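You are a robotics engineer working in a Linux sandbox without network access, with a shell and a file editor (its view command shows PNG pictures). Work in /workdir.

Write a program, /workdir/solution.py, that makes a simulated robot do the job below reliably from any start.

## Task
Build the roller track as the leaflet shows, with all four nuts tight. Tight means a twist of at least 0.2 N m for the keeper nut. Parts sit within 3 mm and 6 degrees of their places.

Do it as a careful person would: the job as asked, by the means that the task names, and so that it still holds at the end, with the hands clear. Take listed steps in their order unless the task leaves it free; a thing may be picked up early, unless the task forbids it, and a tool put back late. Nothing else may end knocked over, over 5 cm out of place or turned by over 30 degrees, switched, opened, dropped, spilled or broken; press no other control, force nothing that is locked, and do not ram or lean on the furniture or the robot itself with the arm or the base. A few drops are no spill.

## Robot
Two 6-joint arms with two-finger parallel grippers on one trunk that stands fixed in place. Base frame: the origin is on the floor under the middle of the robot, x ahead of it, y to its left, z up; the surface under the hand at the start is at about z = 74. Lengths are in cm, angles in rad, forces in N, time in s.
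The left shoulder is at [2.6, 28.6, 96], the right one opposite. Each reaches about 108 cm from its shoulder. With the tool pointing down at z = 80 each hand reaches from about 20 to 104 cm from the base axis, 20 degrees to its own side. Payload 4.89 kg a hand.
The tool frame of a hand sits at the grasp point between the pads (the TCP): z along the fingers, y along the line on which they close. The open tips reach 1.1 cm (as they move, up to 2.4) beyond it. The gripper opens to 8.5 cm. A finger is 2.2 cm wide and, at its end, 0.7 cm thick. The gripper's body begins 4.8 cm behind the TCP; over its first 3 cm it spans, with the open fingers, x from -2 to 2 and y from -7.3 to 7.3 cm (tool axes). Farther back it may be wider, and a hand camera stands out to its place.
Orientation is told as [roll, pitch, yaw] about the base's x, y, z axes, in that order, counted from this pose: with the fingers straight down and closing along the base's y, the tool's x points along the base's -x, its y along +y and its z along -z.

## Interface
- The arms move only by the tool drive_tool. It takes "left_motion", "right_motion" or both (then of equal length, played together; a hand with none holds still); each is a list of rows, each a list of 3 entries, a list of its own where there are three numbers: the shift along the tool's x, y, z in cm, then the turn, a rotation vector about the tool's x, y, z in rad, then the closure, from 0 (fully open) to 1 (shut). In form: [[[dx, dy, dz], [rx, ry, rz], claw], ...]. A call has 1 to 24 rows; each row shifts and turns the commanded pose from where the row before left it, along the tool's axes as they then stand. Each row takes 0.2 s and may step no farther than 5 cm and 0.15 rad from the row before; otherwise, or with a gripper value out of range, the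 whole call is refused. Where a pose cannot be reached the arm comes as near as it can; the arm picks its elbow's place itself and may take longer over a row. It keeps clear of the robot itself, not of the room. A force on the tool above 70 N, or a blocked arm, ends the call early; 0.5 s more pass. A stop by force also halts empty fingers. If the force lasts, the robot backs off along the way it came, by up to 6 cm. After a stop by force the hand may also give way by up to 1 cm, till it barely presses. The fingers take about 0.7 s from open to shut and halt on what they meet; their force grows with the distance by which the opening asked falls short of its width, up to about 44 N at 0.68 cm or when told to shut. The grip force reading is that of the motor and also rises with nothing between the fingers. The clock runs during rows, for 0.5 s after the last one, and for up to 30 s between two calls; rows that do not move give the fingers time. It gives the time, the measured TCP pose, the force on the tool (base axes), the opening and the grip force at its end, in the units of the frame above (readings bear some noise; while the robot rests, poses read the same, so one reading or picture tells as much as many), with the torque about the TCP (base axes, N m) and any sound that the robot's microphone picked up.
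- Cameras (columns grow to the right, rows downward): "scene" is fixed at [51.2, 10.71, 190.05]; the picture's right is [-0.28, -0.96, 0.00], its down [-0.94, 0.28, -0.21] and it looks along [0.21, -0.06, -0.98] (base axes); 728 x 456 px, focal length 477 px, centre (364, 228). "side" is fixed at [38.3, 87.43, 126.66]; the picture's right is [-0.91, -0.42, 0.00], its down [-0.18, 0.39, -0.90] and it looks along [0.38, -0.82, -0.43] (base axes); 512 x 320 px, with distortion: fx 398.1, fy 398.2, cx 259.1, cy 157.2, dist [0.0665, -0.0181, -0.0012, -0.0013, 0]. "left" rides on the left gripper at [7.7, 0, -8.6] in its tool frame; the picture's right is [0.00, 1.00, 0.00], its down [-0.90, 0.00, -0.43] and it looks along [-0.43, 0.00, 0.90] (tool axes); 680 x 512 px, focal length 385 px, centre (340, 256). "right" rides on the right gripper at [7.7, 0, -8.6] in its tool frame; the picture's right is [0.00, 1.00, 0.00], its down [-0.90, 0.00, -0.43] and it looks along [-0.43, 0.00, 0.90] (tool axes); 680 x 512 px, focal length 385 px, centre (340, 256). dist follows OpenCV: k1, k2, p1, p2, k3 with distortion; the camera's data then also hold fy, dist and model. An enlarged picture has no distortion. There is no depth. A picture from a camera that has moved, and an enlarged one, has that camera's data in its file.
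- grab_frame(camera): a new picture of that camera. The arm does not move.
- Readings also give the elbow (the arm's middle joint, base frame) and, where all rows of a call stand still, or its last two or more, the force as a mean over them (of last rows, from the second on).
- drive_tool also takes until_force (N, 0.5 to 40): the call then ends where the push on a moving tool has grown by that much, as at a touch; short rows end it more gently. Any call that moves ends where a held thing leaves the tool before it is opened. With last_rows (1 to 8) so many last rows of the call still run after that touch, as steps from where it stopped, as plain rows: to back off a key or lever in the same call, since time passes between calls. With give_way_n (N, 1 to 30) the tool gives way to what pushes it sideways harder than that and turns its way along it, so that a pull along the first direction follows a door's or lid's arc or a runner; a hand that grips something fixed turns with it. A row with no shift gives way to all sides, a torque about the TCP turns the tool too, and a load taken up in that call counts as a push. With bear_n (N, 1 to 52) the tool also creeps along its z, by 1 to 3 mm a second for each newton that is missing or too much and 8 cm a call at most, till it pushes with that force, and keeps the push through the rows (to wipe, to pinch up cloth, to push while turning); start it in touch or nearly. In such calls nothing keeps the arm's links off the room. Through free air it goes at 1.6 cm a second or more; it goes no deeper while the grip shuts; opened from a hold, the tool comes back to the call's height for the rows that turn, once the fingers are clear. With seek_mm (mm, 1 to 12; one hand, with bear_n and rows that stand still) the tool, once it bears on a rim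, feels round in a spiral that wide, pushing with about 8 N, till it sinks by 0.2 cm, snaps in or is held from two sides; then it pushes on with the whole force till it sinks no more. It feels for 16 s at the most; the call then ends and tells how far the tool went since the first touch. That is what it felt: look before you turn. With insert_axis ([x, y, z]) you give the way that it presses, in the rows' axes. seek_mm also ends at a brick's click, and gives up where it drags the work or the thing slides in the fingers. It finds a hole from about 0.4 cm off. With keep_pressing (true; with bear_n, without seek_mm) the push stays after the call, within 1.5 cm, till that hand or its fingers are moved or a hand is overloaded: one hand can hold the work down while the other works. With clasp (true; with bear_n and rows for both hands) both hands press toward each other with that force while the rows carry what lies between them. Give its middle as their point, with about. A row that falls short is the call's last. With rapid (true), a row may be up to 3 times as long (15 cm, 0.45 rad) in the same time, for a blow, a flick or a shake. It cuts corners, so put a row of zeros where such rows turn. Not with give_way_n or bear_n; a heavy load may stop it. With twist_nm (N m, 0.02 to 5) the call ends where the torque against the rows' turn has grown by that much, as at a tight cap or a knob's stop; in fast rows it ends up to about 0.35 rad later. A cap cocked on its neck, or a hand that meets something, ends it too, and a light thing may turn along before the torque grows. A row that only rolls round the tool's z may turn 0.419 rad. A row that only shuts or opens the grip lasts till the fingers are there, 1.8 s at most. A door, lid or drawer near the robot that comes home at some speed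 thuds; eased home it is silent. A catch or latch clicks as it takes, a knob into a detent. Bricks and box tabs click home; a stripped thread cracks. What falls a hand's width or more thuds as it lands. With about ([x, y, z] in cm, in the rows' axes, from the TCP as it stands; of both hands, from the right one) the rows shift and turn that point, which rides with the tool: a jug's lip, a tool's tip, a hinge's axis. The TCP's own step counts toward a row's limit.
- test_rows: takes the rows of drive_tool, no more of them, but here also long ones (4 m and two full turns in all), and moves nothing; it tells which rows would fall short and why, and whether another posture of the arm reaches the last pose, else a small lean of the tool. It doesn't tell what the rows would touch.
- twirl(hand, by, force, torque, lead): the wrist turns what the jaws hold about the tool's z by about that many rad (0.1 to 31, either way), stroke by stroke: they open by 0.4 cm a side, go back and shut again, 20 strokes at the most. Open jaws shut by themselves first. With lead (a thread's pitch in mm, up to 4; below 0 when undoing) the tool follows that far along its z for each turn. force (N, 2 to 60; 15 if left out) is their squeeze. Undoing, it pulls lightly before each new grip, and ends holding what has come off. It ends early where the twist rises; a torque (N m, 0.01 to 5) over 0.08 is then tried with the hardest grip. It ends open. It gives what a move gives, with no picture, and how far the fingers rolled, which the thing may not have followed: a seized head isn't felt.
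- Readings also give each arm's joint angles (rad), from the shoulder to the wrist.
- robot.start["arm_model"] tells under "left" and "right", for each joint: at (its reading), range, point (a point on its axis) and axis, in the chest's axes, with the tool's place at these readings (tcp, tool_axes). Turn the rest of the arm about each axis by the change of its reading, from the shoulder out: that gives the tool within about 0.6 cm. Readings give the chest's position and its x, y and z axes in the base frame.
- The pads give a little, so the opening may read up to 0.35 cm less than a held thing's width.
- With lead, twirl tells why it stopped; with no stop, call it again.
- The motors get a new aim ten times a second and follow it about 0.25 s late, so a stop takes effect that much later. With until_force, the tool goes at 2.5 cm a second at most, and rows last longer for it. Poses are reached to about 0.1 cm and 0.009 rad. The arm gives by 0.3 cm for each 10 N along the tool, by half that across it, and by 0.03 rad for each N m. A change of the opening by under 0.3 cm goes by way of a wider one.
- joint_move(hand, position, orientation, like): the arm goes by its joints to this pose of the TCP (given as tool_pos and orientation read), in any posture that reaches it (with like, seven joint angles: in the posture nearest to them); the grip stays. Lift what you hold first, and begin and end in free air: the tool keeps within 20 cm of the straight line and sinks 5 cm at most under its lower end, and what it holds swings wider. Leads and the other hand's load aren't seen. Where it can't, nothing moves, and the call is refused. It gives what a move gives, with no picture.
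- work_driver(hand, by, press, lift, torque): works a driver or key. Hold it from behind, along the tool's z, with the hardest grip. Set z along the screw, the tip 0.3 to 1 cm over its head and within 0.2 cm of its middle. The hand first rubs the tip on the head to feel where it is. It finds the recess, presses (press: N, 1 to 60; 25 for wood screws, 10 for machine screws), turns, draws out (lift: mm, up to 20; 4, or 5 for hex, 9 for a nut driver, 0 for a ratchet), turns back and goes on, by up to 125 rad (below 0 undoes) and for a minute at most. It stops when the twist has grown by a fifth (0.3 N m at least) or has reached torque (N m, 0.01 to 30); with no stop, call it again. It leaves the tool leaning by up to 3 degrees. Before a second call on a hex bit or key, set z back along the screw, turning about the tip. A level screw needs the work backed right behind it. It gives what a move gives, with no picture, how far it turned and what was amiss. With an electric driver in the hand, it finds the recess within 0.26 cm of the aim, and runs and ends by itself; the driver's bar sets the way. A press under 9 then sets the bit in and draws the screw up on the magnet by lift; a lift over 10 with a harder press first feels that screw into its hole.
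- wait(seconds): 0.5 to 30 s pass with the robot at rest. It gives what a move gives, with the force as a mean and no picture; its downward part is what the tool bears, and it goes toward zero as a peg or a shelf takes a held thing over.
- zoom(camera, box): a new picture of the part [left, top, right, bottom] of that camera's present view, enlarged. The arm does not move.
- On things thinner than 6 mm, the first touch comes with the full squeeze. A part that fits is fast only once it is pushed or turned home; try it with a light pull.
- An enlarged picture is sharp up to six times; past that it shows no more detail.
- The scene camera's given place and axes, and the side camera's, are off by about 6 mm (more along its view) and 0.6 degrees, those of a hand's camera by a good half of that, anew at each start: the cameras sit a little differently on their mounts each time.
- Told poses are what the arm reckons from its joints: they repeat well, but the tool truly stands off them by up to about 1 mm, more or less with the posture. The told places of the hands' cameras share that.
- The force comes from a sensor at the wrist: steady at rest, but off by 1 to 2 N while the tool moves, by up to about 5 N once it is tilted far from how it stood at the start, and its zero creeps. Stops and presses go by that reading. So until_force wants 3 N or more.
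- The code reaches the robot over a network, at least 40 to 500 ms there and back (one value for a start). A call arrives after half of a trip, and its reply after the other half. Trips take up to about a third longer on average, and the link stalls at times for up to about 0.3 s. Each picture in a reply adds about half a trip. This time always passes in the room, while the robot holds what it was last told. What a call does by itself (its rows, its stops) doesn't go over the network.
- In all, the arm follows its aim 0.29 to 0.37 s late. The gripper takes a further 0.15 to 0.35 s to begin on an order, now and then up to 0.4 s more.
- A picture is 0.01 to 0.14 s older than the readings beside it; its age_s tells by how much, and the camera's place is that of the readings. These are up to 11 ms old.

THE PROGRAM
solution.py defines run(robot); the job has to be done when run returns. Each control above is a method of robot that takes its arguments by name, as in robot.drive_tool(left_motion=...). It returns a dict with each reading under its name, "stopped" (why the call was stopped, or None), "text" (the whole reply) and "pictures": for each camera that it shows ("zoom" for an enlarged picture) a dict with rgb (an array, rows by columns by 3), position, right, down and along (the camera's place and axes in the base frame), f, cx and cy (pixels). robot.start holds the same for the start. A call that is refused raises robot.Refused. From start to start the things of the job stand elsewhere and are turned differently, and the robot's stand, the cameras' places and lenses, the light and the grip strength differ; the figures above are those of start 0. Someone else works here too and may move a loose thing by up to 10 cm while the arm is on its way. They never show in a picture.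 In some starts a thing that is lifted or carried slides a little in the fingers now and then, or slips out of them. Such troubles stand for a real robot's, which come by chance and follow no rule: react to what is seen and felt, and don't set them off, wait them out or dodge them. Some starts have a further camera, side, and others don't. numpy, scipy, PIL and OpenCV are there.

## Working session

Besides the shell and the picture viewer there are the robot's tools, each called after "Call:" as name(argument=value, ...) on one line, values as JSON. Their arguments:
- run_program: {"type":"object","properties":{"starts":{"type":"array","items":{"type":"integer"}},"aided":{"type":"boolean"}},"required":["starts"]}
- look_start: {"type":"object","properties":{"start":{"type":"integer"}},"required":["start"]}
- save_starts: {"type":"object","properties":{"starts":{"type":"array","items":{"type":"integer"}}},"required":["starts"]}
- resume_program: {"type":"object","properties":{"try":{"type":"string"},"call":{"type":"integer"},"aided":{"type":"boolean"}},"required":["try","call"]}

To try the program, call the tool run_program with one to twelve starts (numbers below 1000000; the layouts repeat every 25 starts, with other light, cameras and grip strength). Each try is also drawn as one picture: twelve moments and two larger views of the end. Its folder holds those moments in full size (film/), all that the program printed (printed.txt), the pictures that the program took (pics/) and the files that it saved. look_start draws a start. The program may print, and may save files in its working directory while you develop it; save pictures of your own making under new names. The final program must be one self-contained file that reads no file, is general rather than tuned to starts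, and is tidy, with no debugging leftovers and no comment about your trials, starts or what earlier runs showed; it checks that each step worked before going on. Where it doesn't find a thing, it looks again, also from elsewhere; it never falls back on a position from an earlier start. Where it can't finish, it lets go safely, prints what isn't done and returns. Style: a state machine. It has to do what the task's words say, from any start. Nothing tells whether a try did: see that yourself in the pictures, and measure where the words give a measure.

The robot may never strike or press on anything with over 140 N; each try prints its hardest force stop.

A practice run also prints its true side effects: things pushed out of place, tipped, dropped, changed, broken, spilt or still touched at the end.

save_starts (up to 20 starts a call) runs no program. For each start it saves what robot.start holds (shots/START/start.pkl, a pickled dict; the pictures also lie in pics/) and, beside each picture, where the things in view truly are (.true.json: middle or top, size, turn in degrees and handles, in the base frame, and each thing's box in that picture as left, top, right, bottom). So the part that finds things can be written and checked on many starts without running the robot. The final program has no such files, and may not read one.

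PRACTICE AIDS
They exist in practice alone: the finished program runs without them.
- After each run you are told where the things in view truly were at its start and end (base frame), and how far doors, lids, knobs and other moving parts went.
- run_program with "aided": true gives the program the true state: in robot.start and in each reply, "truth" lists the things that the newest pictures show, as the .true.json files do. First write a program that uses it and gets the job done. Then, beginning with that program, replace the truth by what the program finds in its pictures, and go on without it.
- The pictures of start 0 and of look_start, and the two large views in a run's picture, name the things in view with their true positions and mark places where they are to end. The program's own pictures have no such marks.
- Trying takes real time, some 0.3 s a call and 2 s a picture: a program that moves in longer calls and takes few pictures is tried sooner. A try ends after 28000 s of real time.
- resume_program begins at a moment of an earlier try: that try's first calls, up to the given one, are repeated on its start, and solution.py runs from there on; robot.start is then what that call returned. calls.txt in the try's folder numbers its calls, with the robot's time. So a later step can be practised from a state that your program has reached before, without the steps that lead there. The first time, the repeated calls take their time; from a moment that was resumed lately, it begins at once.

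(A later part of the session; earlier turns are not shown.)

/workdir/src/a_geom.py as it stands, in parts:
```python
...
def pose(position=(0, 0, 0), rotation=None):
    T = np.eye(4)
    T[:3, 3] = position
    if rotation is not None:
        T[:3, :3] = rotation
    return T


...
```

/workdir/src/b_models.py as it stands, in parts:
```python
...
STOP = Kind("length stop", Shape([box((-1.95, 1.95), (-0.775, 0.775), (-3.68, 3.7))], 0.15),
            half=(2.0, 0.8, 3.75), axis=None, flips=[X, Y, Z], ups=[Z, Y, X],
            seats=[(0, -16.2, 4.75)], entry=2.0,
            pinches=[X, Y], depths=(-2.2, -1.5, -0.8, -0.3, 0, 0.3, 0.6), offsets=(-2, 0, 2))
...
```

```bash
cd /workdir/runs; sed -n 480,565p 009_start42/trace.txt | cut -c1-420 | grep -v 'grab_frame' | sed -e 's/the commanded pose.*//' 
```

```text
[238] line_up
    held keeper nut 0.97 shift [0.021, 0.001, 0.059] turn [-0.002, 0.0, 0.003]
    truth-fit [0.03, -0.07, -0.13] truth-expected [0.05, -0.07, -0.07] tilt 1
  #240 drive_tool l rows 3 claw 1.0 {'until_force': 5.0} t=505.9 pos [91.15, 2.2, 84.13] F [-1.0, 0.4, -0.9] M [-0.06, -0.13, 0.03] op 2.4  
    held keeper nut 0.95 shift [-0.007, 0.0, 0.012] turn [-0.001, -0.004, 0.001]
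    truth-fit [0.04, -0.03, -0.08] truth-expected [0.04, -0.03, -0.07] tilt 0
  #242 drive_tool l rows 1 claw 1.0 {'until_force': 5.0} t=507.3 pos [91.27, 2.19, 84.08] F [-0.5, 0.5, -0.9] M [-0.09, -0.07, 0.02] op 2.4  
  #243 drive_tool l rows 1 claw 1.0 {'until_force': 5.0} t=508.3 pos [91.22, 2.27, 84.16] F [-0.5, 0.7, -0.8] M [-0.1, -0.06, 0.0] op 2.4  
    home_in [0.075, 0.023, 0.017] -> [0.005, -0.047, -0.013] [0.0032, 0.003, 0.0015]
[243] insert
  #244 drive_tool l rows 6 claw 1.0 {'until_force': 5.0} t=510.1 pos [91.22, 2.23, 83.49] F [-0.4, 0.4, 0.4] M [-0.12, -0.12, 0.0] op 2.4 stopped in row 6 (left hand): the force on the tool changed by as much as was asked; 
* 510 touch at 0.69
  #245 drive_tool l rows 1 claw 1.0 {} t=511.0 pos [91.22, 2.23, 83.49] F [-0.9, 0.7, -0.3] M [-0.12, -0.13, 0.01] op 2.4  
[245] tighten
  #246 twirl l rows 0 claw  {'hand': 'left', 'by': 25, 'torque': 0.4, 'lead': 1.25} t=578.5 pos [91.46, 2.05, 82.95] F [-0.7, 0.6, -0.9] M [-0.11, -0.09, 0.01] op 3.76  {'fingers rolled': 17.802, 'strokes': 7}
  #247 twirl l rows 0 claw  {'hand': 'left', 'by': 25, 'torque': 0.4, 'lead': 1.25} t=643.9 pos [91.37, 2.1, 82.57] F [-1.1, 0.1, -1.1] M [-0.03, -0.15, 0.04] op 3.76  {'fingers rolled': 15.708, 'strokes': 6}
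  #248 twirl l rows 0 claw  {'hand': 'left', 'by': 25, 'torque': 0.4, 'lead': 1.25} t=711.0 pos [91.23, 2.11, 82.57] F [-1.1, 0.2, -0.7] M [-0.04, -0.15, 0.03] op 3.68 it turns too hard, or the strokes slip, at about 0.37 N m {'fingers rolled': 11.24, 'strokes': 6}
* 711 keeper nut: it didn't get tight
  #249 drive_tool l rows 3 claw 0.57 {} t=712.3 pos [91.07, 2.36, 85.04] F [-1.2, 0.4, -0.7] M [-0.08, -0.18, 0.02] op 3.68  
  #250 drive_tool l rows 4 claw 0.57 {} t=713.9 pos [90.88, 2.38, 86.27] F [-0.6, 0.4, -0.9] M [-0.07, -0.1, 0.02] op 3.68  
[250] search
  #251 drive_tool l rows 9 claw 0.0 {} t=716.6 pos [89.8, 7.74, 92.93] F [-0.9, 0.4, -1.0] M [-0.09, -0.14, 0.03] op 8.48  
  #253 drive_tool l rows 17 claw 0.0 {} t=721.1 pos [86.27, -1.06, 92.98] F [0.1, 0.6, -0.7] M [-0.05, 0.02, 0.0] op 8.48  
    recognise guide roller True [97.29, 10.83, 75.92] moved [0.07, 0.0] merit 0.95
    recognise guide roller True [76.31, 16.79, 75.91] moved [0.139, 0.0] merit 0.92
    seat keeper nut 1 0.12 [-0.04, -0.01, -0.07]
    seat keeper nut 2 0.2 [0.01, 0.01, -0.09]
    seat keeper nut 3 0.93 [0.05, 0.03, 0.0]
[254] choose
[254] approach keeper nut [91.4, 2.0, 80.7] -> 3 left cost 4.8 w 2.6 room 3 tilt 8/8 hold [-0.19, 0.19, 2.07]
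  #255 drive_tool l rows 12 claw 0.47 {} t=725.4 pos [91.32, 2.21, 85.79] F [-0.5, 0.1, -0.6] M [-0.03, -0.07, 0.04] op 4.48  
    seat keeper nut 3 0.93 [0.07, 0.07, -0.0]
    recognise keeper nut True [91.46, 2.05, 80.66] moved [0.046, 0.005] merit 0.93
[256] grip
  #257 drive_tool l rows 4 claw 0.47 {'until_force': 5.0} t=727.9 pos [91.24, 2.27, 82.74] F [-0.6, 0.2, -0.6] M [-0.05, -0.09, 0.03] op 4.48  
    home_in [0.022, -0.013, -0.013] -> [0.022, -0.013, -0.013] [-0.0047, -0.0011, 0.0013]
  #258 drive_tool l rows 1 claw 1.0 {} t=730.3 pos [91.23, 2.23, 82.73] F [-0.6, -0.4, -0.8] M [-0.11, 0.04, 0.02] op 2.6  
[258] tighten
  #259 twirl l rows 0 claw  {'hand': 'left', 'by': 25, 'torque': 0.4, 'lead': 1.25} t=792.6 pos [91.05, 2.74, 83.93] F [-0.9, 0.4, -0.5] M [-0.07, -0.12, 0.02] op 0.0 the grip shut on nothing {'fingers rolled': 11.519, 'strokes': 5}
* 793 keeper nut: it didn't get tight
  #260 drive_tool l rows 1 claw 0.62 {} t=794.1 pos [91.05, 2.74, 83.93] F [-0.9, 0.6, -0.2] M [-0.1, -0.11, 0.01] op 3.2  
  #261 drive_tool l rows 3 claw 0.62 {} t=795.6 pos [90.94, 3.02, 86.37] F [-0.6, 0.2, -0.5] M [-0.05, -0.09, 0.01] op 3.2  
  #262 drive_tool l rows 2 claw 0.62 {} t=796.8 pos [90.94, 3.02, 86.35] F [-1.0, 0.3, -0.8] M [-0.06, -0.15, 0.01] op 3.2  
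[262] search
  #263 drive_tool l rows 15 claw 0.0 {} t=800.7 pos [89.82, 7.89, 92.92] F [-0.5, 0.1, -0.7] M [-0.05, -0.07, 0.03] op 8.48  
  #265 drive_tool l rows 17 claw 0.0 {} t=805.1 pos [86.27, -1.03, 92.97] F [0.0, 0.9, -0.8] M [-0.1, -0.01, -0.01] op 8.48  
    recognise guide roller True [97.28, 10.84, 75.92] moved [0.014, 0.0] merit 0.95
    recognise guide roller True [76.28, 16.79, 75.91] moved [0.034, 0.0] merit 0.91
    seat keeper nut 1 0.12 [0.05, -0.01, -0.01]
    seat keeper nut 2 0.2 [-0.02, -0.01, 0.06]
    seat keeper nut 3 0.93 [0.05, 0.05, -0.03]
[266] choose
[266] approach keeper nut [91.4, 2.0, 80.6] -> 3 left cost 5.0 w 2.6 room 3 tilt 8/8 hold [-0.29, 0.0, 2.22]
  #267 drive_tool l rows 6 claw 0.47 {} t=808.2 pos [91.12, 2.01, 85.89] F [-0.9, 0.8, -0.5] M [-0.12, -0.13, 0.01] op 4.48  
    seat keeper nut 3 0.92 [0.03, 0.04, -0.01]
    recognise keeper nut True [91.41, 2.02, 80.65] moved [0.034, 0.002] merit 0.92
[268] grip
  #269 drive_tool l rows 5 claw 0.47 {'until_force': 5.0} t=810.7 pos [91.09, 2.01, 82.95] F [-0.6, 0.2, -0.5] M [-0.03, -0.09, 0.02] op 4.48  
    home_in [0.029, 0.018, -0.078] -> [0.029, 0.018, -0.078] [0.0, 0.0012, 0.0028]
  #270 drive_tool l rows 1 claw 1.0 {} t=812.9 pos [91.08, 2.02, 82.92] F [-0.4, -0.5, -0.4] M [-0.06, -0.14, 0.03] op 2.6  
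[270] tighten
  #271 twirl l rows 0 claw  {'hand': 'left', 'by': 25, 'torque': 0.4, 'lead': 1.25} t=887.6 pos [90.83, 1.94, 83.96] F [-0.2, 0.7, -0.9] M [-0.11, -0.04, -0.01] op 0.0 the grip shut on nothing {'fingers rolled': 14.015, 'strokes': 6}
* 888 keeper nut: it didn't get tight
  #272 drive_tool l rows 1 claw 0.62 {} t=889.2 pos [90.83, 1.94, 83.96] F [-0.6, 0.3, -0.8] M [-0.05, -0.09, 0.01] op 3.2  
  #273 drive_tool l rows 3 claw 0.62 {} t=890.5 pos [90.66, 1.79, 86.47] F [-0.3, 0.7, -1.2] M [-0.11, -0.05, 0.0] op 3.2  
  #274 drive_tool l rows 2 claw 0.62 {} t=891.7 pos [90.65, 1.8, 86.47] F [-0.7, 0.4, -1.3] M [-0.05, -0.12, 0.01] op 3.2  
[274] search
  #275 drive_tool l rows 6 claw 0.0 {} t=893.8 pos [89.8, 7.72, 92.97] F [-0.7, 0.0, -0.8] M [-0.04, -0.1, 0.03] op 8.48  
  #277 drive_tool l rows 17 claw 0.0 {} t=898.3 pos [86.22, -1.08, 92.96] F [-0.2, 0.5, -0.8] M [-0.06, -0.04, 0.0] op 8.48  
    recognise guide roller True [97.25, 10.8, 75.95] moved [0.058, 0.0] merit 0.95
    recognise guide roller True [76.28, 16.8, 75.91] moved [0.017, 0.0] merit 0.92
    seat keeper nut 1 0.13 [0.05, -0.01, 0.01]
    seat keeper nut 2 0.23 [0.02, 0.01, -0.07]
    seat keeper nut 3 0.92 [0.01, 0.03, 0.01]
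[278] choose
[278] approach keeper nut [91.4, 2.0, 80.7] -> 3 left cost 4.8 w 2.6 room 3 tilt 8/8 hold [-0.19, 0.19, 2.07]
```

```bash
cd /workdir/runs; sed -n 590,625p 009_start44/trace.txt | cut -c1-520 | grep -v 'grab_frame' | sed -e 's/the commanded pose.*//' 
```

```text
[290] grip
  #291 drive_tool l rows 5 claw 0.47 {'until_force': 5.0} t=1221.9 pos [69.75, -9.8, 76.82] F [-1.1, 0.2, 0.3] M [0.0, -0.16, 0.0] op 4.45  
  #292 drive_tool l rows 1 claw 0.47 {'until_force': 5.0} t=1222.8 pos [69.86, -9.69, 76.69] F [-0.6, 0.2, 0.0] M [-0.01, -0.09, -0.01] op 4.45  
    home_in [0.087, 0.094, -0.091] -> [-0.023, -0.016, 0.039] [0.0025, 0.0044, 0.0062]
  #293 drive_tool l rows 1 claw 1.0 {} t=1224.1 pos [69.86, -9.69, 76.7] F [-0.5, 0.3, 0.5] M [0.0, -0.05, -0.03] op 2.39  
[293] carry
  #294 drive_tool l rows 12 claw 1.0 {} t=1227.2 pos [91.18, 2.11, 86.53] F [-0.6, 0.4, 0.1] M [-0.04, -0.07, -0.03] op 2.39  
[294] line_up
    held keeper nut 0.96 shift [-0.061, -0.002, 0.085] turn [0.001, 0.004, -0.001]
  #296 drive_tool l rows 3 claw 1.0 {'until_force': 5.0} t=1229.3 pos [91.16, 2.25, 84.07] F [-0.6, -0.3, -0.2] M [0.1, -0.06, -0.01] op 2.39  
    held keeper nut 0.93 shift [-0.012, -0.0, 0.019] turn [-0.0, -0.001, 0.0]
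    home_in [0.012, -0.0, 0.044] -> [0.012, -0.0, 0.044] [0.0012, -0.0042, 0.0026]
[297] insert
  #298 drive_tool l rows 6 claw 1.0 {'until_force': 5.0} t=1231.1 pos [91.19, 2.23, 83.46] F [0.1, -0.5, 1.4] M [0.07, -0.04, -0.01] op 2.39 stopped in row 5 (left hand): the force on the tool changed by as much as was asked; 
* 1231 touch at 0.70
  #299 drive_tool l rows 1 claw 1.0 {} t=1232.0 pos [91.19, 2.23, 83.46] F [-0.2, -0.2, 1.1] M [0.04, -0.04, 0.0] op 2.39  
[299] tighten
  #300 twirl l rows 0 claw  {'hand': 'left', 'by': 25, 'torque': 0.4, 'lead': 1.25} t=1299.9 pos [91.32, 2.15, 82.72] F [-0.9, 0.3, -0.2] M [0.0, -0.12, 0.0] op 3.67  {'fingers rolled': 17.802, 'strokes': 7}
  #301 twirl l rows 0 claw  {'hand': 'left', 'by': 25, 'torque': 0.4, 'lead': 1.25} t=1365.2 pos [91.29, 2.08, 82.59] F [0.2, -0.6, -0.3] M [0.11, 0.04, -0.02] op 3.76  {'fingers rolled': 15.708, 'strokes': 6}
  #302 twirl l rows 0 claw  {'hand': 'left', 'by': 25, 'torque': 0.4, 'lead': 1.25} t=1415.8 pos [91.31, 2.11, 82.44] F [-0.9, -0.6, 0.3] M [0.1, -0.1, -0.01] op 3.76 it turns too hard, or the strokes slip, at about 0.32 N m {'fingers rolled': 6.493, 'strokes': 5}
* 1416 keeper nut: it didn't get tight
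  #303 drive_tool l rows 3 claw 0.56 {} t=1417.1 pos [91.34, 2.12, 84.95] F [0.1, -0.1, -0.3] M [0.06, 0.04, -0.03] op 3.76  
  #304 drive_tool l rows 4 claw 0.56 {} t=1418.6 pos [91.27, 2.14, 86.14] F [0.1, 0.4, -0.2] M [-0.02, 0.02, -0.06] op 3.76  
[304] search
  #305 drive_tool l rows 6 claw 0.0 {} t=1420.7 pos [89.86, 7.6, 92.82] F [-1.0, 0.0, 0.4] M [0.04, -0.12, -0.04] op 8.51  
  #307 drive_tool l rows 17 claw 0.0 {} t=1425.0 pos [86.43, -0.93, 92.87] F [-0.8, 0.3, 0.3] M [-0.01, -0.08, -0.06] op 8.51  
    recognise guide roller True [75.56, 2.46, 75.91] moved [0.027, 0.0] merit 0.96
    recognise guide roller True [75.01, 12.3, 75.91] moved [0.041, 0.0] merit 0.86
    seat keeper nut 3 0.94 [0.03, -0.0, -0.06]
[308] choose
[308] approach keeper nut [91.4, 2.0, 80.6] -> 3 left cost 4.8 w 2.6 room 3 tilt 7/7 hold [-0.19, 0.19, 2.07]
  #309 drive_tool l rows 12 claw 0.47 {} t=1428.8 pos [91.26, 2.2, 85.71] F [-0.7, -0.1, 0.2] M [0.02, -0.06, -0.02] op 4.52  
```

```bash
cd /workdir/runs; sed -n 375,600p 009_start39/trace.txt | grep -v 'grab_frame' | grep -v '    seat\|recognise guide\|recognise keeper nut\|recognise length' | sed -e 's/the commanded pose.*//; s/drive_tool //; s/stopped in row/STOP/; s/the force on the tool changed by as much as was asked/force/' | cut -c1-190
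```

```text
  #191 l rows 22 claw 0.0 {} t=434.0 pos [85.75, 0.66, 91.87] F [0.0, -0.3, 0.7] M [0.05, 0.01, 0.04] op 8.53  
[192] choose
[192] approach keeper bar [65.1, -14.0, 74.5] -> 1 right cost 3.0 w 2.2 room 3 tilt 0/0 hold [-0.0, 4.0, 2.03]
  #193 l rows 22 claw 0.0 {} t=441.8 pos [35.13, 66.36, 110.08] F [-0.2, -0.3, 0.0] M [0.06, -0.01, 0.02] op 8.53  
  #194 r rows 17 claw 0.52 {} t=446.2 pos [64.86, -18.03, 84.74] F [-0.2, -0.2, 1.1] M [0.06, -0.01, 0.02] op 4.12  
    recognise keeper bar True [65.14, -14.04, 74.46] moved [0.011, 0.001] merit 0.95
[195] grip
  #196 r rows 6 claw 0.52 {'until_force': 5.0} t=450.9 pos [64.83, -18.04, 76.44] F [0.0, 0.4, 1.0] M [-0.02, -0.01, 0.02] op 4.12  
    home_in [0.008, 0.011, 0.048] -> [0.008, 0.011, 0.048] [0.0017, -0.0031, 0.0041]
  #197 r rows 1 claw 1.0 {} t=452.7 pos [64.84, -18.04, 76.46] F [0.5, 0.4, 1.4] M [-0.07, -0.07, 0.0] op 2.2  
[197] carry
  #198 r rows 13 claw 1.0 {} t=456.1 pos [88.45, -14.23, 86.67] F [-0.5, 0.8, 2.2] M [-0.03, -0.06, 0.01] op 0.0 STOP 13 (right hand): the held thing left the tool; 
  #199 r rows 1 claw 1.0 {} t=457.3 pos [88.25, -14.47, 86.44] F [0.0, 0.3, 0.1] M [0.0, 0.0, 0.03] op 0.0  
* 457 keeper bar: it slipped out of the fingers
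  #200 r rows 1 claw 0.67 {} t=459.1 pos [88.25, -14.47, 86.44] F [0.1, 0.7, 0.1] M [-0.05, 0.01, 0.02] op 2.8  
  #201 r rows 3 claw 0.67 {} t=460.7 pos [88.25, -14.44, 88.94] F [0.3, 0.4, 0.5] M [-0.04, 0.04, 0.0] op 2.8  
  #202 r rows 2 claw 0.67 {} t=462.1 pos [88.26, -14.44, 88.92] F [0.4, 0.1, 0.1] M [0.01, 0.06, 0.01] op 2.8  
[202] search
  #203 r rows 24 claw 0.0 {} t=467.9 pos [87.53, -8.19, 93.46] F [0.1, 0.1, 0.0] M [0.01, 0.01, 0.01] op 8.53  
  #204 r rows 1 claw 0.0 {} t=469.1 pos [87.54, -8.19, 93.47] F [0.4, 0.4, 0.1] M [-0.02, 0.06, 0.01] op 8.53  
  #206 r rows 23 claw 0.0 {} t=475.1 pos [87.67, -12.87, 93.43] F [0.2, 0.6, 0.7] M [-0.04, 0.03, 0.03] op 8.53  
[207] choose
[207] approach keeper bar [76.8, -4.5, 78.2] -> 1 right cost 3.6 w 2.2 room 3 tilt 14/0 hold [0.0, 4.0, 2.03]
  #208 r rows 15 claw 0.52 {} t=483.0 pos [72.68, -3.04, 85.05] F [0.3, -0.1, 0.9] M [0.05, 0.08, 0.02] op 4.12  
    recognise keeper bar True [76.26, -4.34, 78.42] moved [0.625, 0.013] merit 0.82
[209] choose
[209] approach keeper bar [76.3, -4.3, 78.4] -> 1 right cost 3.7 w 2.2 room 3 tilt 15/0 hold [0.0, 4.0, 2.03]
  #210 r rows 4 claw 0.52 {} t=486.8 pos [72.21, -2.76, 86.16] F [0.2, 0.4, 1.0] M [-0.03, 0.06, -0.01] op 4.15  
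    recognise keeper bar True [78.13, -5.08, 78.43] moved [2.015, 0.049] merit 0.73
[211] choose
[211] approach keeper bar [78.1, -5.1, 78.4] -> None right cost 3.0 w 2.2 room 3 tilt 12/0 hold [0.0, 4.0, 2.03]
  #212 r rows 2 claw 0.52 {} t=490.7 pos [74.07, -3.55, 86.15] F [0.2, 0.8, 1.0] M [-0.06, 0.08, 0.01] op 4.12  
    recognise keeper bar True [76.52, -4.46, 78.51] moved [1.732, 0.047] merit 0.83
[213] choose
[213] approach keeper bar [76.5, -4.5, 78.5] -> 1 right cost 3.6 w 2.2 room 3 tilt 14/0 hold [0.0, 4.0, 2.03]
  #214 r rows 2 claw 0.52 {} t=494.3 pos [72.49, -2.74, 86.18] F [-0.1, 0.6, 1.0] M [-0.03, 0.02, 0.0] op 4.15  
    recognise keeper bar True [76.56, -4.45, 78.56] moved [0.063, 0.028] merit 0.77
[215] grip
  #216 r rows 5 claw 0.52 {'until_force': 5.0} t=498.4 pos [72.55, -2.77, 79.53] F [-0.1, 0.5, 1.3] M [-0.02, 0.02, 0.01] op 4.12  
    home_in [-0.026, 0.026, -0.022] -> [-0.026, 0.026, -0.022] [0.0024, -0.0006, 0.0008]
  #217 r rows 1 claw 1.0 {} t=500.1 pos [72.53, -2.76, 79.53] F [-1.3, 0.8, 1.5] M [-0.08, -0.11, 0.0] op 2.2  
[217] carry
  #218 r rows 23 claw 1.0 {} t=505.8 pos [91.28, -14.01, 86.22] F [-0.3, 0.3, -4.3] M [-0.09, -0.03, 0.02] op 2.2  
[218] line_up
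    held keeper bar 0.84 shift [0.134, 0.038, 0.535] turn [0.0, 0.031, -0.003]
    truth-fit [1.92, -0.04, -0.26] truth-expected [2.05, 0.0, 0.27] tilt 2
  #220 r rows 3 claw 1.0 {'until_force': 5.0} t=508.2 pos [91.5, -14.05, 84.19] F [0.0, 0.5, -3.6] M [-0.13, 0.01, 0.02] op 2.2  
    held keeper bar 0.99 shift [-0.007, 0.001, -0.017] turn [0.0, 0.003, -0.0]
    truth-fit [1.95, -0.03, -0.22] truth-expected [1.95, -0.03, -0.23] tilt 3
  #222 r rows 1 claw 1.0 {'until_force': 5.0} t=510.1 pos [91.37, -13.94, 84.25] F [0.5, 0.3, -3.5] M [-0.09, 0.07, 0.03] op 2.2  
  #223 r rows 1 claw 1.0 {'until_force': 5.0} t=511.2 pos [91.48, -13.95, 84.16] F [0.1, 0.4, -3.4] M [-0.12, 0.04, 0.02] op 2.2  
    home_in [-0.044, 0.078, 0.042] -> [-0.024, -0.022, 0.072] [-0.0007, 0.0013, 0.0002]
[223] insert
  #224 r rows 6 claw 1.0 {'until_force': 5.0} t=513.1 pos [91.49, -13.93, 83.1] F [0.4, 0.5, -0.8] M [-0.04, 0.1, 0.04] op 2.2 STOP 5 (right hand): force; 
* 513 touch at 1.22
  #225 r rows 1 claw 1.0 {} t=514.2 pos [91.49, -13.94, 83.11] F [-0.1, 0.5, -1.8] M [-0.28, -0.01, 0.03] op 2.2  
  #226 r rows 2 claw 1.0 {'bear_n': 10, 'seek_mm': 4, 'insert_axis': [0.03, 0.0, 1.0]} t=523.6 pos [91.63, -15.04, 83.1] F [2.5, 3.2, 5.0] M [-0.09, 0.01, 0.03] op 2.2  {'the right tool went
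* 524 seek to 1.22
  #227 r rows 2 claw 1.0 {} t=525.0 pos [91.54, -15.08, 83.82] F [0.3, 0.3, -4.0] M [-0.1, 0.06, 0.0] op 2.2  
[227] line_up
    held keeper bar 0.89 shift [0.08, -0.019, 0.222] turn [-0.001, 0.09, 0.004]
    truth-fit [1.95, -0.04, -0.31] truth-expected [2.03, -0.06, -0.09] tilt 6
  #229 r rows 1 claw 1.0 {'until_force': 5.0} t=527.0 pos [91.39, -14.14, 83.87] F [-0.2, 0.1, -4.2] M [-0.07, -0.02, 0.02] op 2.2  
    held keeper bar 0.95 shift [-0.025, -0.001, 0.022] turn [0.0, 0.0, 0.0]
    truth-fit [1.93, -0.04, -0.3] truth-expected [1.9, -0.04, -0.28] tilt 1
  #231 r rows 1 claw 1.0 {'until_force': 5.0} t=528.9 pos [91.38, -14.04, 84.03] F [0.1, 0.0, -4.1] M [-0.06, 0.01, 0.03] op 2.2  
    home_in [-0.022, 0.084, 0.208] -> [-0.012, -0.016, 0.048] [-0.0024, -0.0053, 0.0023]
[231] insert
  #232 r rows 6 claw 1.0 {'until_force': 5.0} t=530.6 pos [91.35, -14.05, 83.05] F [0.3, 0.5, -1.4] M [0.28, 0.0, 0.03] op 2.2 STOP 5 (right hand): force; 
* 531 touch at 1.32
  #233 r rows 1 claw 1.0 {} t=531.8 pos [91.36, -14.04, 83.05] F [-0.1, 0.0, -2.3] M [0.01, 0.03, 0.02] op 2.2  
  #234 r rows 2 claw 1.0 {'bear_n': 10, 'seek_mm': 4, 'insert_axis': [0.12, -0.0, 0.99]} t=548.1 pos [91.37, -15.6, 83.09] F [1.8, 4.0, 4.0] M [-0.11, 0.03, 0.02] op 2.2  {'the right tool we
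* 548 seek to 1.36
  #235 r rows 1 claw 1.0 {} t=549.5 pos [91.37, -15.64, 83.7] F [0.1, 1.1, -4.3] M [-0.23, 0.03, 0.02] op 2.2  
[235] line_up
    held keeper bar 0.89 shift [-0.018, 0.005, 0.463] turn [0.001, 0.093, -0.002]
    truth-fit [1.96, -0.07, -0.63] truth-expected [1.94, -0.06, -0.16] tilt 6
  #237 r rows 2 claw 1.0 {'until_force': 5.0} t=551.6 pos [91.37, -14.44, 83.89] F [0.3, 0.0, -4.1] M [-0.08, 0.05, 0.05] op 2.2  
    held keeper bar 0.96 shift [-0.077, -0.019, -0.022] turn [0.0, -0.007, 0.002]
    truth-fit [2.15, -0.02, -0.63] truth-expected [2.07, -0.04, -0.66] tilt 1
  #239 r rows 1 claw 1.0 {'until_force': 5.0} t=553.5 pos [91.38, -14.45, 84.08] F [0.5, 0.3, -3.9] M [-0.13, 0.08, 0.05] op 2.2  
  #240 r rows 1 claw 1.0 {'until_force': 5.0} t=554.7 pos [91.38, -14.43, 84.17] F [0.4, 0.1, -3.9] M [-0.11, 0.07, 0.03] op 2.2  
  #241 r rows 1 claw 1.0 {'until_force': 5.0} t=555.9 pos [91.39, -14.4, 84.07] F [0.3, 0.6, -4.0] M [-0.18, 0.05, 0.04] op 2.2  
    home_in [-0.002, 0.024, 0.224] -> [-0.022, -0.016, 0.044] [0.0035, 0.0048, 0.0047]
[241] insert
  #242 r rows 6 claw 1.0 {'until_force': 5.0} t=557.7 pos [91.32, -14.43, 83.0] F [0.8, 1.0, -1.9] M [-0.27, 0.03, 0.1] op 2.2 STOP 5 (right hand): force; 
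* 558 touch at 1.24
  #243 r rows 1 claw 1.0 {} t=558.9 pos [91.32, -14.43, 83.0] F [0.2, 0.4, -2.2] M [-0.25, 0.06, 0.04] op 2.2  
  #244 r rows 2 claw 1.0 {'bear_n': 10, 'seek_mm': 4, 'insert_axis': [0.2, 0.0, 0.98]} t=568.6 pos [91.4, -15.51, 83.02] F [3.0, 3.5, 5.2] M [-0.17, 0.03, 0.04] op 2.2  {'the right tool went
* 569 seek to 1.26
  #245 r rows 2 claw 1.0 {} t=570.0 pos [91.28, -15.66, 83.75] F [0.1, 0.0, -4.7] M [-0.07, 0.01, 0.03] op 2.2  
[245] put_aside
* 570 keeper bar: to be taken afresh
[245] carry
  #246 r rows 11 claw 1.0 {} t=573.3 pos [63.91, -14.71, 86.49] F [0.5, 0.6, -3.8] M [-0.15, 0.07, 0.04] op 2.2  
[246] set_down
    held keeper bar 0.99 shift [0.474, 0.0, 0.099] turn [-0.0, 0.075, -0.001]
    truth-fit [1.63, -0.02, -0.53] truth-expected [2.1, -0.02, -0.44] tilt 6
  #248 r rows 10 claw 1.0 {'until_force': 5.0} t=579.2 pos [63.93, -14.34, 76.65] F [-0.1, 0.4, -1.4] M [-0.03, 0.03, 0.08] op 2.2 STOP 10 (right hand): force; 
  #249 r rows 1 claw 1.0 {} t=580.4 pos [63.82, -14.34, 76.68] F [0.3, 0.8, -2.1] M [0.13, 0.11, 0.1] op 2.2  
  #250 r rows 1 claw 0.67 {} t=582.2 pos [63.84, -14.33, 76.67] F [0.9, 0.5, 0.3] M [-0.05, 0.12, 0.06] op 2.75  
  #251 r rows 3 claw 0.67 {} t=583.7 pos [63.8, -14.34, 79.16] F [0.2, 0.5, -0.2] M [-0.04, 0.04, 0.04] op 2.75  
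  #252 r rows 6 claw 0.67 {} t=585.9 pos [63.84, -14.31, 86.36] F [1.0, 0.1, -0.5] M [0.03, 0.13, 0.06] op 2.75  
    recognise keeper bar True [63.8, -10.11, 74.45] moved [0.012, 0.006] merit 0.86
* 586 keeper bar set down on the table
[253] choose
[253] approach keeper bar [63.8, -10.1, 74.5] -> 1 right cost 3.1 w 2.2 room 3 tilt 0/0 hold [-0.0, 4.0, 2.03]
  #254 r rows 4 claw 0.52 {} t=589.9 pos [63.85, -14.06, 86.0] F [0.6, 0.2, 0.7] M [0.0, 0.09, 0.03] op 4.08  
    recognise keeper bar True [63.81, -10.11, 74.45] moved [0.012, 0.0] merit 0.78
[255] grip
  #256 r rows 5 claw 0.52 {'until_force': 5.0} t=595.1 pos [63.82, -14.06, 76.44] F [0.0, 0.4, 0.7] M [-0.02, 0.0, 0.03] op 4.05  
    home_in [0.008, -0.045, 0.043] -> [0.008, -0.045, 0.043] [0.0048, -0.005, 0.0012]
  #257 r rows 1 claw 1.0 {} t=596.6 pos [63.82, -14.06, 76.44] F [0.3, 0.5, 0.9] M [-0.01, -0.01, 0.04] op 2.2  
[257] carry
  #258 r rows 13 claw 1.0 {} t=600.2 pos [91.27, -14.05, 86.15] F [0.1, 0.6, -4.2] M [-0.14, 0.03, 0.02] op 2.2  
[258] line_up
    held keeper bar 0.9 shift [-0.035, 0.038, 0.042] turn [0.0, 0.008, -0.002]
    truth-fit [1.83, -0.08, -0.08] truth-expected [1.8, -0.05, -0.04] tilt 0
  #260 r rows 3 claw 1.0 {'until_force': 5.0} t=602.8 pos [91.4, -14.05, 83.73] F [0.4, 0.5, -3.7] M [-0.12, 0.06, 0.04] op 2.2  
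    held keeper bar 0.96 shift [0.009, 0.002, 0.022] turn [0.0, 0.004, -0.0]
    truth-fit [1.74, -0.04, -0.11] truth-expected [1.75, -0.04, -0.09] tilt 0
  #262 r rows 1 claw 1.0 {'until_force': 5.0} t=604.8 pos [91.5, -14.04, 83.83] F [0.7, 0.6, -4.3] M [-0.15, 0.12, 0.03] op 2.2  
    home_in [0.075, -0.006, 0.087] -> [-0.025, -0.016, -0.013] [-0.0035, 0.0048, 0.0009]
[262] insert
  #263 r rows 6 claw 1.0 {'until_force': 5.0} t=606.5 pos [91.5, -14.07, 83.36] F [-0.1, 0.7, -0.5] M [-0.37, 0.01, 0.03] op 2.2 STOP 4 (right hand): force; 
* 606 touch at 1.89
  #264 r rows 1 claw 1.0 {} t=607.7 pos [91.51, -14.07, 83.37] F [0.2, 0.8, -1.6] M [-0.26, 0.02, 0.04] op 2.2  
  #265 r rows 2 claw 1.0 {'bear_n': 10, 'seek_mm': 4, 'insert_axis': [0.01, -0.0, 1.0]} t=611.9 pos [91.48, -14.09, 82.74] F [0.5, -0.5, -0.6] M [0.0, 0.05, 0.03] op 2.2 STOP 2 (right hand):
* 612 seek to 1.27
  #266 r rows 1 claw 1.0 {} t=613.0 pos [91.48, -14.09, 82.74] F [0.2, -0.5, -2.2] M [0.04, 0.07, 0.01] op 2.2  
  #267 r rows 2 claw 1.0 {} t=614.3 pos [91.49, -14.08, 83.78] F [0.5, 0.1, -4.0] M [-0.08, 0.08, 0.01] op 2.2  
[267] line_up
    held keeper bar 0.91 shift [-0.075, -0.032, 0.218] turn [-0.001, 0.073, 0.004]
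    truth-fit [1.88, -0.01, -0.07] truth-expected [1.81, -0.05, 0.14] tilt 5
  #269 r rows 1 claw 1.0 {'until_force': 5.0} t=616.1 pos [91.43, -14.28, 83.81] F [0.3, 0.3, -3.9] M [-0.1, 0.04, 0.02] op 2.2  
    held keeper bar 0.99 shift [0.051, 0.004, 0.016] turn [-0.0, 0.004, -0.001]
    truth-fit [1.8, -0.09, -0.07] truth-expected [1.85, -0.09, -0.06] tilt 0
  #271 r rows 1 claw 1.0 {'until_force': 5.0} t=618.0 pos [91.46, -14.2, 83.7] F [0.5, 0.3, -4.3] M [-0.11, 0.07, 0.04] op 2.2  
  #272 r rows 1 claw 1.0 {'until_force': 5.0} t=619.1 pos [91.46, -14.2, 83.7] F [0.4, 0.4, -4.2] M [-0.12, 0.07, 0.03] op 2.2  
  #273 r rows 1 claw 1.0 {'until_force': 5.0} t=620.3 pos [91.35, -14.13, 83.76] F [0.5, 0.2, -4.0] M [-0.1, 0.06, 0.04] op 2.2  
    home_in [-0.035, 0.087, -0.06] -> [0.045, -0.063, -0.01] [0.0, 0.0001, -0.0037]
[273] insert
  #274 r rows 6 claw 1.0 {'until_force': 5.0} t=621.8 pos [91.35, -14.22, 83.36] F [0.2, 0.3, -1.4] M [-0.13, 0.01, 0.02] op 2.2 STOP 3 (right hand): force; 
* 622 touch at 1.96
  #275 r rows 1 claw 1.0 {} t=622.9 pos [91.35, -14.22, 83.36] F [0.1, -0.1, -2.3] M [-0.12, 0.02, 0.03] op 2.2  
  #276 r rows 2 claw 1.0 {'bear_n': 10, 'seek_mm': 4, 'insert_axis': [0.08, -0.0, 1.0]} t=627.0 pos [91.47, -14.26, 82.73] F [0.6, 0.4, -0.3] M [0.06, 0.02, 0.04] op 2.2 STOP 2 (right hand):
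* 627 seek to 1.33
  #277 r rows 1 claw 1.0 {} t=628.1 pos [91.49, -14.25, 82.73] F [-0.3, 0.7, -0.7] M [-0.38, 0.12, -0.04] op 2.2  
  #278 r rows 2 claw 1.0 {} t=629.5 pos [91.51, -14.28, 83.72] F [0.2, 0.5, -4.6] M [-0.14, 0.03, 0.02] op 2.2  
[278] line_up
    held keeper bar 0.9 shift [0.103, -0.002, 0.242] turn [0.0, 0.06, 0.001]
    truth-fit [1.67, -0.01, -0.24] truth-expected [1.77, -0.01, -0.0] tilt 5
  #280 r rows 1 claw 1.0 {'until_force': 5.0} t=631.4 pos [91.47, -14.23, 83.7] F [0.1, 0.0, -4.2] M [-0.09, 0.02, 0.03] op 2.2  
    held keeper bar 0.96 shift [0.068, 0.004, 0.03] turn [0.0, 0.002, -0.0]
    truth-fit [1.6, 0.04, -0.3] truth-expected [1.67, 0.04, -0.27] tilt 1
  #282 r rows 1 claw 1.0 {'until_force': 5.0} t=633.2 pos [91.35, -14.24, 83.71] F [0.5, 0.2, -4.1] M [-0.1, 0.08, 0.04] op 2.2  
  #283 r rows 1 claw 1.0 {'until_force': 5.0} t=634.4 pos [91.36, -14.14, 83.67] F [0.2, 0.7, -4.0] M [-0.16, 0.01, 0.04] op 2.2  
    home_in [-0.096, 0.075, 0.01] -> [0.014, -0.015, 0.04] [-0.0021, 0.0016, -0.0024]
[283] insert
  #284 r rows 6 claw 1.0 {'until_force': 5.0} t=635.8 pos [91.38, -14.11, 83.36] F [-0.1, 1.1, -1.3] M [-0.18, 0.02, 0.07] op 2.2 STOP 3 (right hand): force; 
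* 636 touch at 2.00
  #285 r rows 1 claw 1.0 {} t=637.0 pos [91.38, -14.11, 83.36] F [-0.1, 1.5, -2.8] M [-0.12, 0.03, 0.06] op 2.2  
  #286 r rows 2 claw 1.0 {'bear_n': 10, 'seek_mm': 4, 'insert_axis': [0.15, -0.0, 0.99]} t=642.8 pos [91.5, -14.3, 82.71] F [0.7, 0.9, -0.6] M [-0.03, 0.02, 0.1] op 2.2 STOP 2 (right hand): 
* 643 seek to 1.35
  #287 r rows 1 claw 1.0 {} t=644.2 pos [91.51, -14.29, 82.71] F [-0.1, -0.8, -1.2] M [0.01, 0.05, 0.03] op 2.2  
  #288 r rows 2 claw 1.0 {} t=645.5 pos [91.49, -14.3, 83.69] F [0.5, 0.6, -4.1] M [-0.17, 0.08, 0.02] op 2.2  
[288] put_aside
* 646 keeper bar: to be taken afresh
  #289 r rows 10 claw 1.0 {'until_force': 5.0} t=647.6 pos [91.51, -14.33, 82.73] F [0.2, 0.6, -1.2] M [-0.12, 0.03, 0.05] op 2.2 STOP 3 (right hand): force; 
* 648 keeper bar: put down where the hand was
  #290 r rows 1 claw 0.67 {} t=649.2 pos [91.5, -14.32, 82.73] F [0.4, 0.2, 0.3] M [0.01, 0.07, 0.05] op 2.75  
  #291 r rows 3 claw 0.67 {} t=650.8 pos [91.52, -14.3, 85.24] F [0.5, 0.4, -0.2] M [-0.01, 0.07, 0.03] op 2.75  
  #292 r rows 4 claw 0.67 {} t=652.6 pos [91.5, -14.29, 86.16] F [0.6, 0.2, 0.2] M [0.02, 0.07, 0.04] op 2.75  
[292] search
  #293 r rows 21 claw 0.0 {} t=657.8 pos [87.31, -6.16, 92.81] F [0.2, 0.6, 0.2] M [-0.04, 0.03, 0.0] op 8.47  
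  #295 r rows 16 claw 0.0 {} t=662.4 pos [90.25, -12.44, 93.56] F [0.3, 0.8, 0.4] M [-0.05, 0.05, 0.03] op 8.47  
    recognise keeper bar True [75.09, 0.46, 74.43] moved [1.671, 0.054] merit 0.84
[296] choose
[296] approach keeper bar [91.7, -12.0, 80.2] -> 0 right cost 4.2 w 2.2 room 3 tilt 4/0 hold [0.0, -4.0, 2.39]
  #297 r rows 6 claw 0.52 {} t=668.1 pos [91.9, -15.94, 85.71] F [0.0, 0.6, 0.8] M [-0.01, 0.0, 0.04] op 4.12  
    recognise keeper bar True [91.57, -11.83, 81.03] moved [0.887, 0.081] merit 0.93
```

```bash
cd /workdir/runs; cat > ../dev/tr.sh <<'E'
#!/bin/bash
# tr.sh run from to
sed -n "$2,$3p" /workdir/runs/$1/trace.txt | grep -v 'grab_frame' | sed -e 's/the commanded pose.*//; s/drive_tool //; s/stopped in row/STOP/; s/the force on the tool changed by as much as was asked/force/; s/ (right hand)//; s/ (left hand)//; s/ M \[[^]]*\]//; s/{.until_force.: 5.0}/UF/; s/ {} / /; s/rows /r/; s/claw /c/' | cut -c1-${4:-170}
E
chmod +x ../dev/tr.sh; ../dev/tr.sh 009_start39 600 900 | grep -v '    seat\|recognise guide\|recognise keeper nut\|recognise length\|  #'; echo; ../dev/tr.sh 009_start29 80 420 | grep -v '    seat\|recognise guide\|recognise keeper nut\|recognise length\|  #\|home_in'
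```

```text
    recognise keeper bar True [91.57, -11.83, 81.03] moved [0.887, 0.081] merit 0.93
[298] choose
[298] approach keeper bar [91.6, -11.8, 81.0] -> 0 right cost 4.6 w 2.2 room 3 tilt 3/7 hold [0.0, -4.27, 2.01]
    recognise keeper bar True [91.53, -11.87, 80.85] moved [0.19, 0.049] merit 0.99
[300] grip
    home_in [0.033, -0.001, -0.036] -> [0.033, -0.001, -0.036] [0.0018, 0.0038, 0.0004]
[302] carry
[303] line_up
    held keeper bar 0.9 shift [-0.007, 0.01, 0.087] turn [0.0, -0.014, -0.001]
    truth-fit [0.03, -0.06, 0.16] truth-expected [0.03, -0.05, 0.25] tilt 2
    held keeper bar 1.01 shift [-0.005, -0.003, 0.027] turn [0.0, 0.001, 0.0]
    truth-fit [0.06, -0.02, 0.13] truth-expected [0.05, -0.03, 0.16] tilt 2
    home_in [0.057, 0.008, 0.033] -> [0.007, 0.008, 0.043] [0.0034, 0.0032, -0.0002]
[308] insert
* 687 touch at 0.15
[310] confirm
* 694 keeper bar in place
[314] choose
[314] search
    recognise keeper bar True [75.12, 0.45, 74.42] moved [0.036, 0.005] merit 0.91
[337] choose
[337] search
    recognise keeper bar True [75.19, 0.47, 74.42] moved [0.073, 0.003] merit 0.76
[360] choose
[360] search
    recognise keeper bar True [75.16, 0.47, 74.43] moved [0.034, 0.001] merit 0.72
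[384] choose
[384] search
    recognise keeper bar True [75.15, 0.47, 74.43] moved [0.005, 0.0] merit 0.86
[407] choose
[407] finish
MB 249 cpu 108.590425528

    recognise bearing block True [41.09, -67.88, 74.99] moved [0.036, 0.051] merit 0.68
    recognise bearing block True [31.68, -82.4, 75.0] moved [0.109, 0.043] merit 0.74
    recognise bearing block True [46.76, -79.15, 74.98] moved [0.099, 0.005] merit 0.72
    recognise bearing block True [38.1, -62.61, 74.98] moved [0.081, 3.142] merit 0.72
    recognise bearing block True [33.71, -74.52, 75.0] moved [0.073, 0.024] merit 0.69
    recognise bearing block True [52.61, -83.62, 74.97] moved [0.143, 3.142] merit 0.78
[51] choose
[51] approach bearing block [41.1, -67.9, 75.0] -> 5 right cost 1.9 w 2.6 room 3 tilt 0/0 hold [0.0, -0.0, 2.39]
    recognise bearing block True [41.12, -67.91, 75.0] moved [0.038, 0.065] merit 0.91
[53] grip
[55] carry
[56] line_up
    held bearing block 0.86 shift [-0.037, -0.002, 0.032] turn [0.002, -0.008, 0.01]
    truth-fit [0.01, -0.05, -0.22] truth-expected [-0.03, -0.05, -0.18] tilt 0
    held bearing block 0.93 shift [0.075, 0.007, -0.029] turn [-0.002, 0.005, -0.018]
    truth-fit [-0.07, -0.1, -0.11] truth-expected [0.01, -0.1, -0.14] tilt 1
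[61] insert
* 189 touch at -0.08
[63] confirm
* 196 bearing block in place
[67] choose
[67] approach bearing block [33.7, -74.5, 75.0] -> 2 right cost 1.9 w 2.6 room 3 tilt 0/0 hold [0.0, 0.0, 2.39]
    recognise bearing block True [33.72, -74.66, 75.0] moved [0.144, 0.061] merit 0.82
[69] grip
[72] carry
[73] line_up
    held bearing block 0.84 shift [-0.103, 0.016, 0.029] turn [0.004, 0.001, -0.004]
    truth-fit [0.05, -0.01, -0.14] truth-expected [-0.05, 0.01, -0.11] tilt 0
    held bearing block 0.91 shift [0.075, -0.01, -0.031] turn [-0.004, 0.008, 0.01]
    truth-fit [-0.08, -0.02, -0.12] truth-expected [-0.0, -0.03, -0.15] tilt 0
[76] insert
* 224 touch at 0.02
[78] confirm
* 231 bearing block in place
[82] choose
[82] approach bearing block [31.7, -82.4, 75.0] -> 3 right cost 1.8 w 2.6 room 3 tilt 0/0 hold [0.0, 0.0, 2.39]
    recognise bearing block True [31.67, -82.36, 75.0] moved [0.038, 0.049] merit 0.93
[84] grip
[87] carry
* 248 bearing block: it slipped out of the fingers
[92] search
    recognise bearing block True [46.81, -79.1, 75.0] moved [0.083, 0.006] merit 0.84
    recognise bearing block True [52.63, -83.54, 75.0] moved [0.09, 0.001] merit 0.82
[96] choose
[96] approach bearing block [46.8, -79.1, 75.0] -> 0 right cost 1.9 w 1.6 room 3 tilt 0/0 hold [-0.0, -0.0, 2.43]
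    recognise bearing block True [46.77, -79.08, 75.0] moved [0.042, 0.01] merit 0.88
[98] grip
[101] carry
* 280 bearing block: it slipped out of the fingers
[106] search
    recognise bearing block True [38.13, -62.55, 75.0] moved [0.068, 0.033] merit 0.83
    recognise bearing block True [52.58, -83.58, 74.97] moved [0.066, 0.019] merit 0.83
    recognise bearing block True [31.57, -86.42, 74.7] moved [0.187, 0.005] merit 0.77
[110] choose
[110] approach bearing block [52.6, -83.6, 75.0] -> 1 right cost 2.3 w 1.6 room 2 tilt 0/0 hold [-0.0, 0.0, 2.43]
    recognise bearing block True [52.62, -83.53, 75.0] moved [0.069, 0.037] merit 0.82
[112] grip
[114] carry
[115] line_up
    held bearing block 0.96 shift [-0.063, -0.023, 0.054] turn [-0.002, -0.001, 0.005]
    truth-fit [0.22, 0.0, -0.16] truth-expected [0.16, -0.02, -0.11] tilt 0
    held bearing block 0.92 shift [0.041, -0.004, -0.039] turn [-0.0, 0.011, -0.003]
    truth-fit [0.11, 0.06, -0.12] truth-expected [0.15, 0.05, -0.16] tilt 1
[120] insert
* 324 touch at -0.07
[122] confirm
* 330 bearing block in place
[126] choose
[126] approach bearing block [38.1, -62.5, 75.0] -> 3 right cost 2.7 w 2.6 room 3 tilt 8/8 hold [-0.33, -0.0, 2.52]
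    recognise bearing block True [38.14, -62.58, 75.0] moved [0.035, 0.024] merit 0.93
[128] grip
* 344 bearing block: the fingers missed it
[133] search
    recognise keeper bar True [50.95, -43.22, 74.41] moved [0.137, 0.001] merit 0.7
    recognise bearing block True [30.74, -56.69, 74.98] moved [9.455, 0.287] merit 0.81
    recognise keeper bar True [53.55, -51.07, 74.4] moved [0.077, 0.005] merit 0.9
    recognise bearing block True [31.47, -86.41, 74.7] moved [0.096, 0.002] merit 0.82
    recognise bearing block True [49.58, -76.12, 74.69] moved [0.136, 0.026] merit 0.83
[137] choose
[137] approach bearing block [30.7, -56.7, 75.0] -> 3 right cost 5.6 w 2.6 room 3 tilt 23/23 hold [1.09, 0.0, 2.62]
    recognise bearing block True [30.73, -56.7, 75.0] moved [0.024, 0.009] merit 0.83
[139] grip
[141] carry
[142] line_up
    held bearing block 0.86 shift [-0.001, -0.016, -0.011] turn [0.004, 0.007, -0.004]
    truth-fit [-0.0, -0.05, -0.1] truth-expected [-0.01, -0.07, -0.11] tilt 0
    held bearing block 0.73 shift [0.012, 0.033, -0.036] turn [-0.002, 0.006, 0.002]
    truth-fit [-0.01, -0.09, 0.0] truth-expected [0.01, -0.06, -0.03] tilt 0
[148] insert
* 389 touch at 0.01
[150] confirm
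* 396 bearing block in place
[154] choose
[154] approach bearing block [31.5, -86.4, 74.7] -> 0 right cost 9.0 w 2.6 room 3 tilt 60/30 hold [1.49, 0.0, 2.59]
    recognise bearing block True [31.4, -86.42, 74.71] moved [0.076, 0.034] merit 0.8
[156] grip
[158] carry
[159] line_up
    held bearing block 0.88 shift [0.004, -0.011, 0.002] turn [0.004, -0.003, -0.004]
    truth-fit [-0.11, -0.05, -0.07] truth-expected [-0.1, -0.06, -0.07] tilt 0
    held bearing block 0.95 shift [0.01, 0.005, -0.012] turn [-0.002, -0.001, -0.005]
    truth-fit [-0.01, -0.03, -0.03] truth-expected [-0.0, -0.02, -0.04] tilt 0
[163] insert
* 422 touch at -0.03
[165] confirm
* 430 bearing block in place
[169] choose
[169] search
    recognise keeper bar True [50.92, -43.34, 74.41] moved [0.127, 0.002] merit 0.75
    recognise track roller True [93.85, -42.83, 75.8] moved [0.037, 0.006] merit 0.66
    recognise track roller True [84.5, -16.71, 75.78] moved [0.042, 0.002] merit 0.64
    recognise track roller True [102.04, -33.42, 75.75] moved [0.065, 0.008] merit 0.72
    recognise keeper bar True [53.64, -51.02, 74.39] moved [0.105, 0.009] merit 0.73
    recognise bearing block True [49.55, -76.09, 74.72] moved [0.048, 0.012] merit 0.78
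[194] choose
[194] search
    recognise keeper bar True [50.98, -43.34, 74.39] moved [0.067, 0.004] merit 0.8
    recognise track roller True [93.8, -42.81, 75.8] moved [0.057, 0.0] merit 0.73
    recognise track roller True [84.47, -16.75, 75.78] moved [0.057, 0.005] merit 0.66
    recognise track roller True [101.99, -33.41, 75.81] moved [0.073, 0.006] merit 0.64
    recognise keeper bar True [53.69, -50.97, 74.39] moved [0.073, 0.007] merit 0.75
    recognise bearing block True [49.48, -76.01, 74.72] moved [0.107, 0.041] merit 0.9
```

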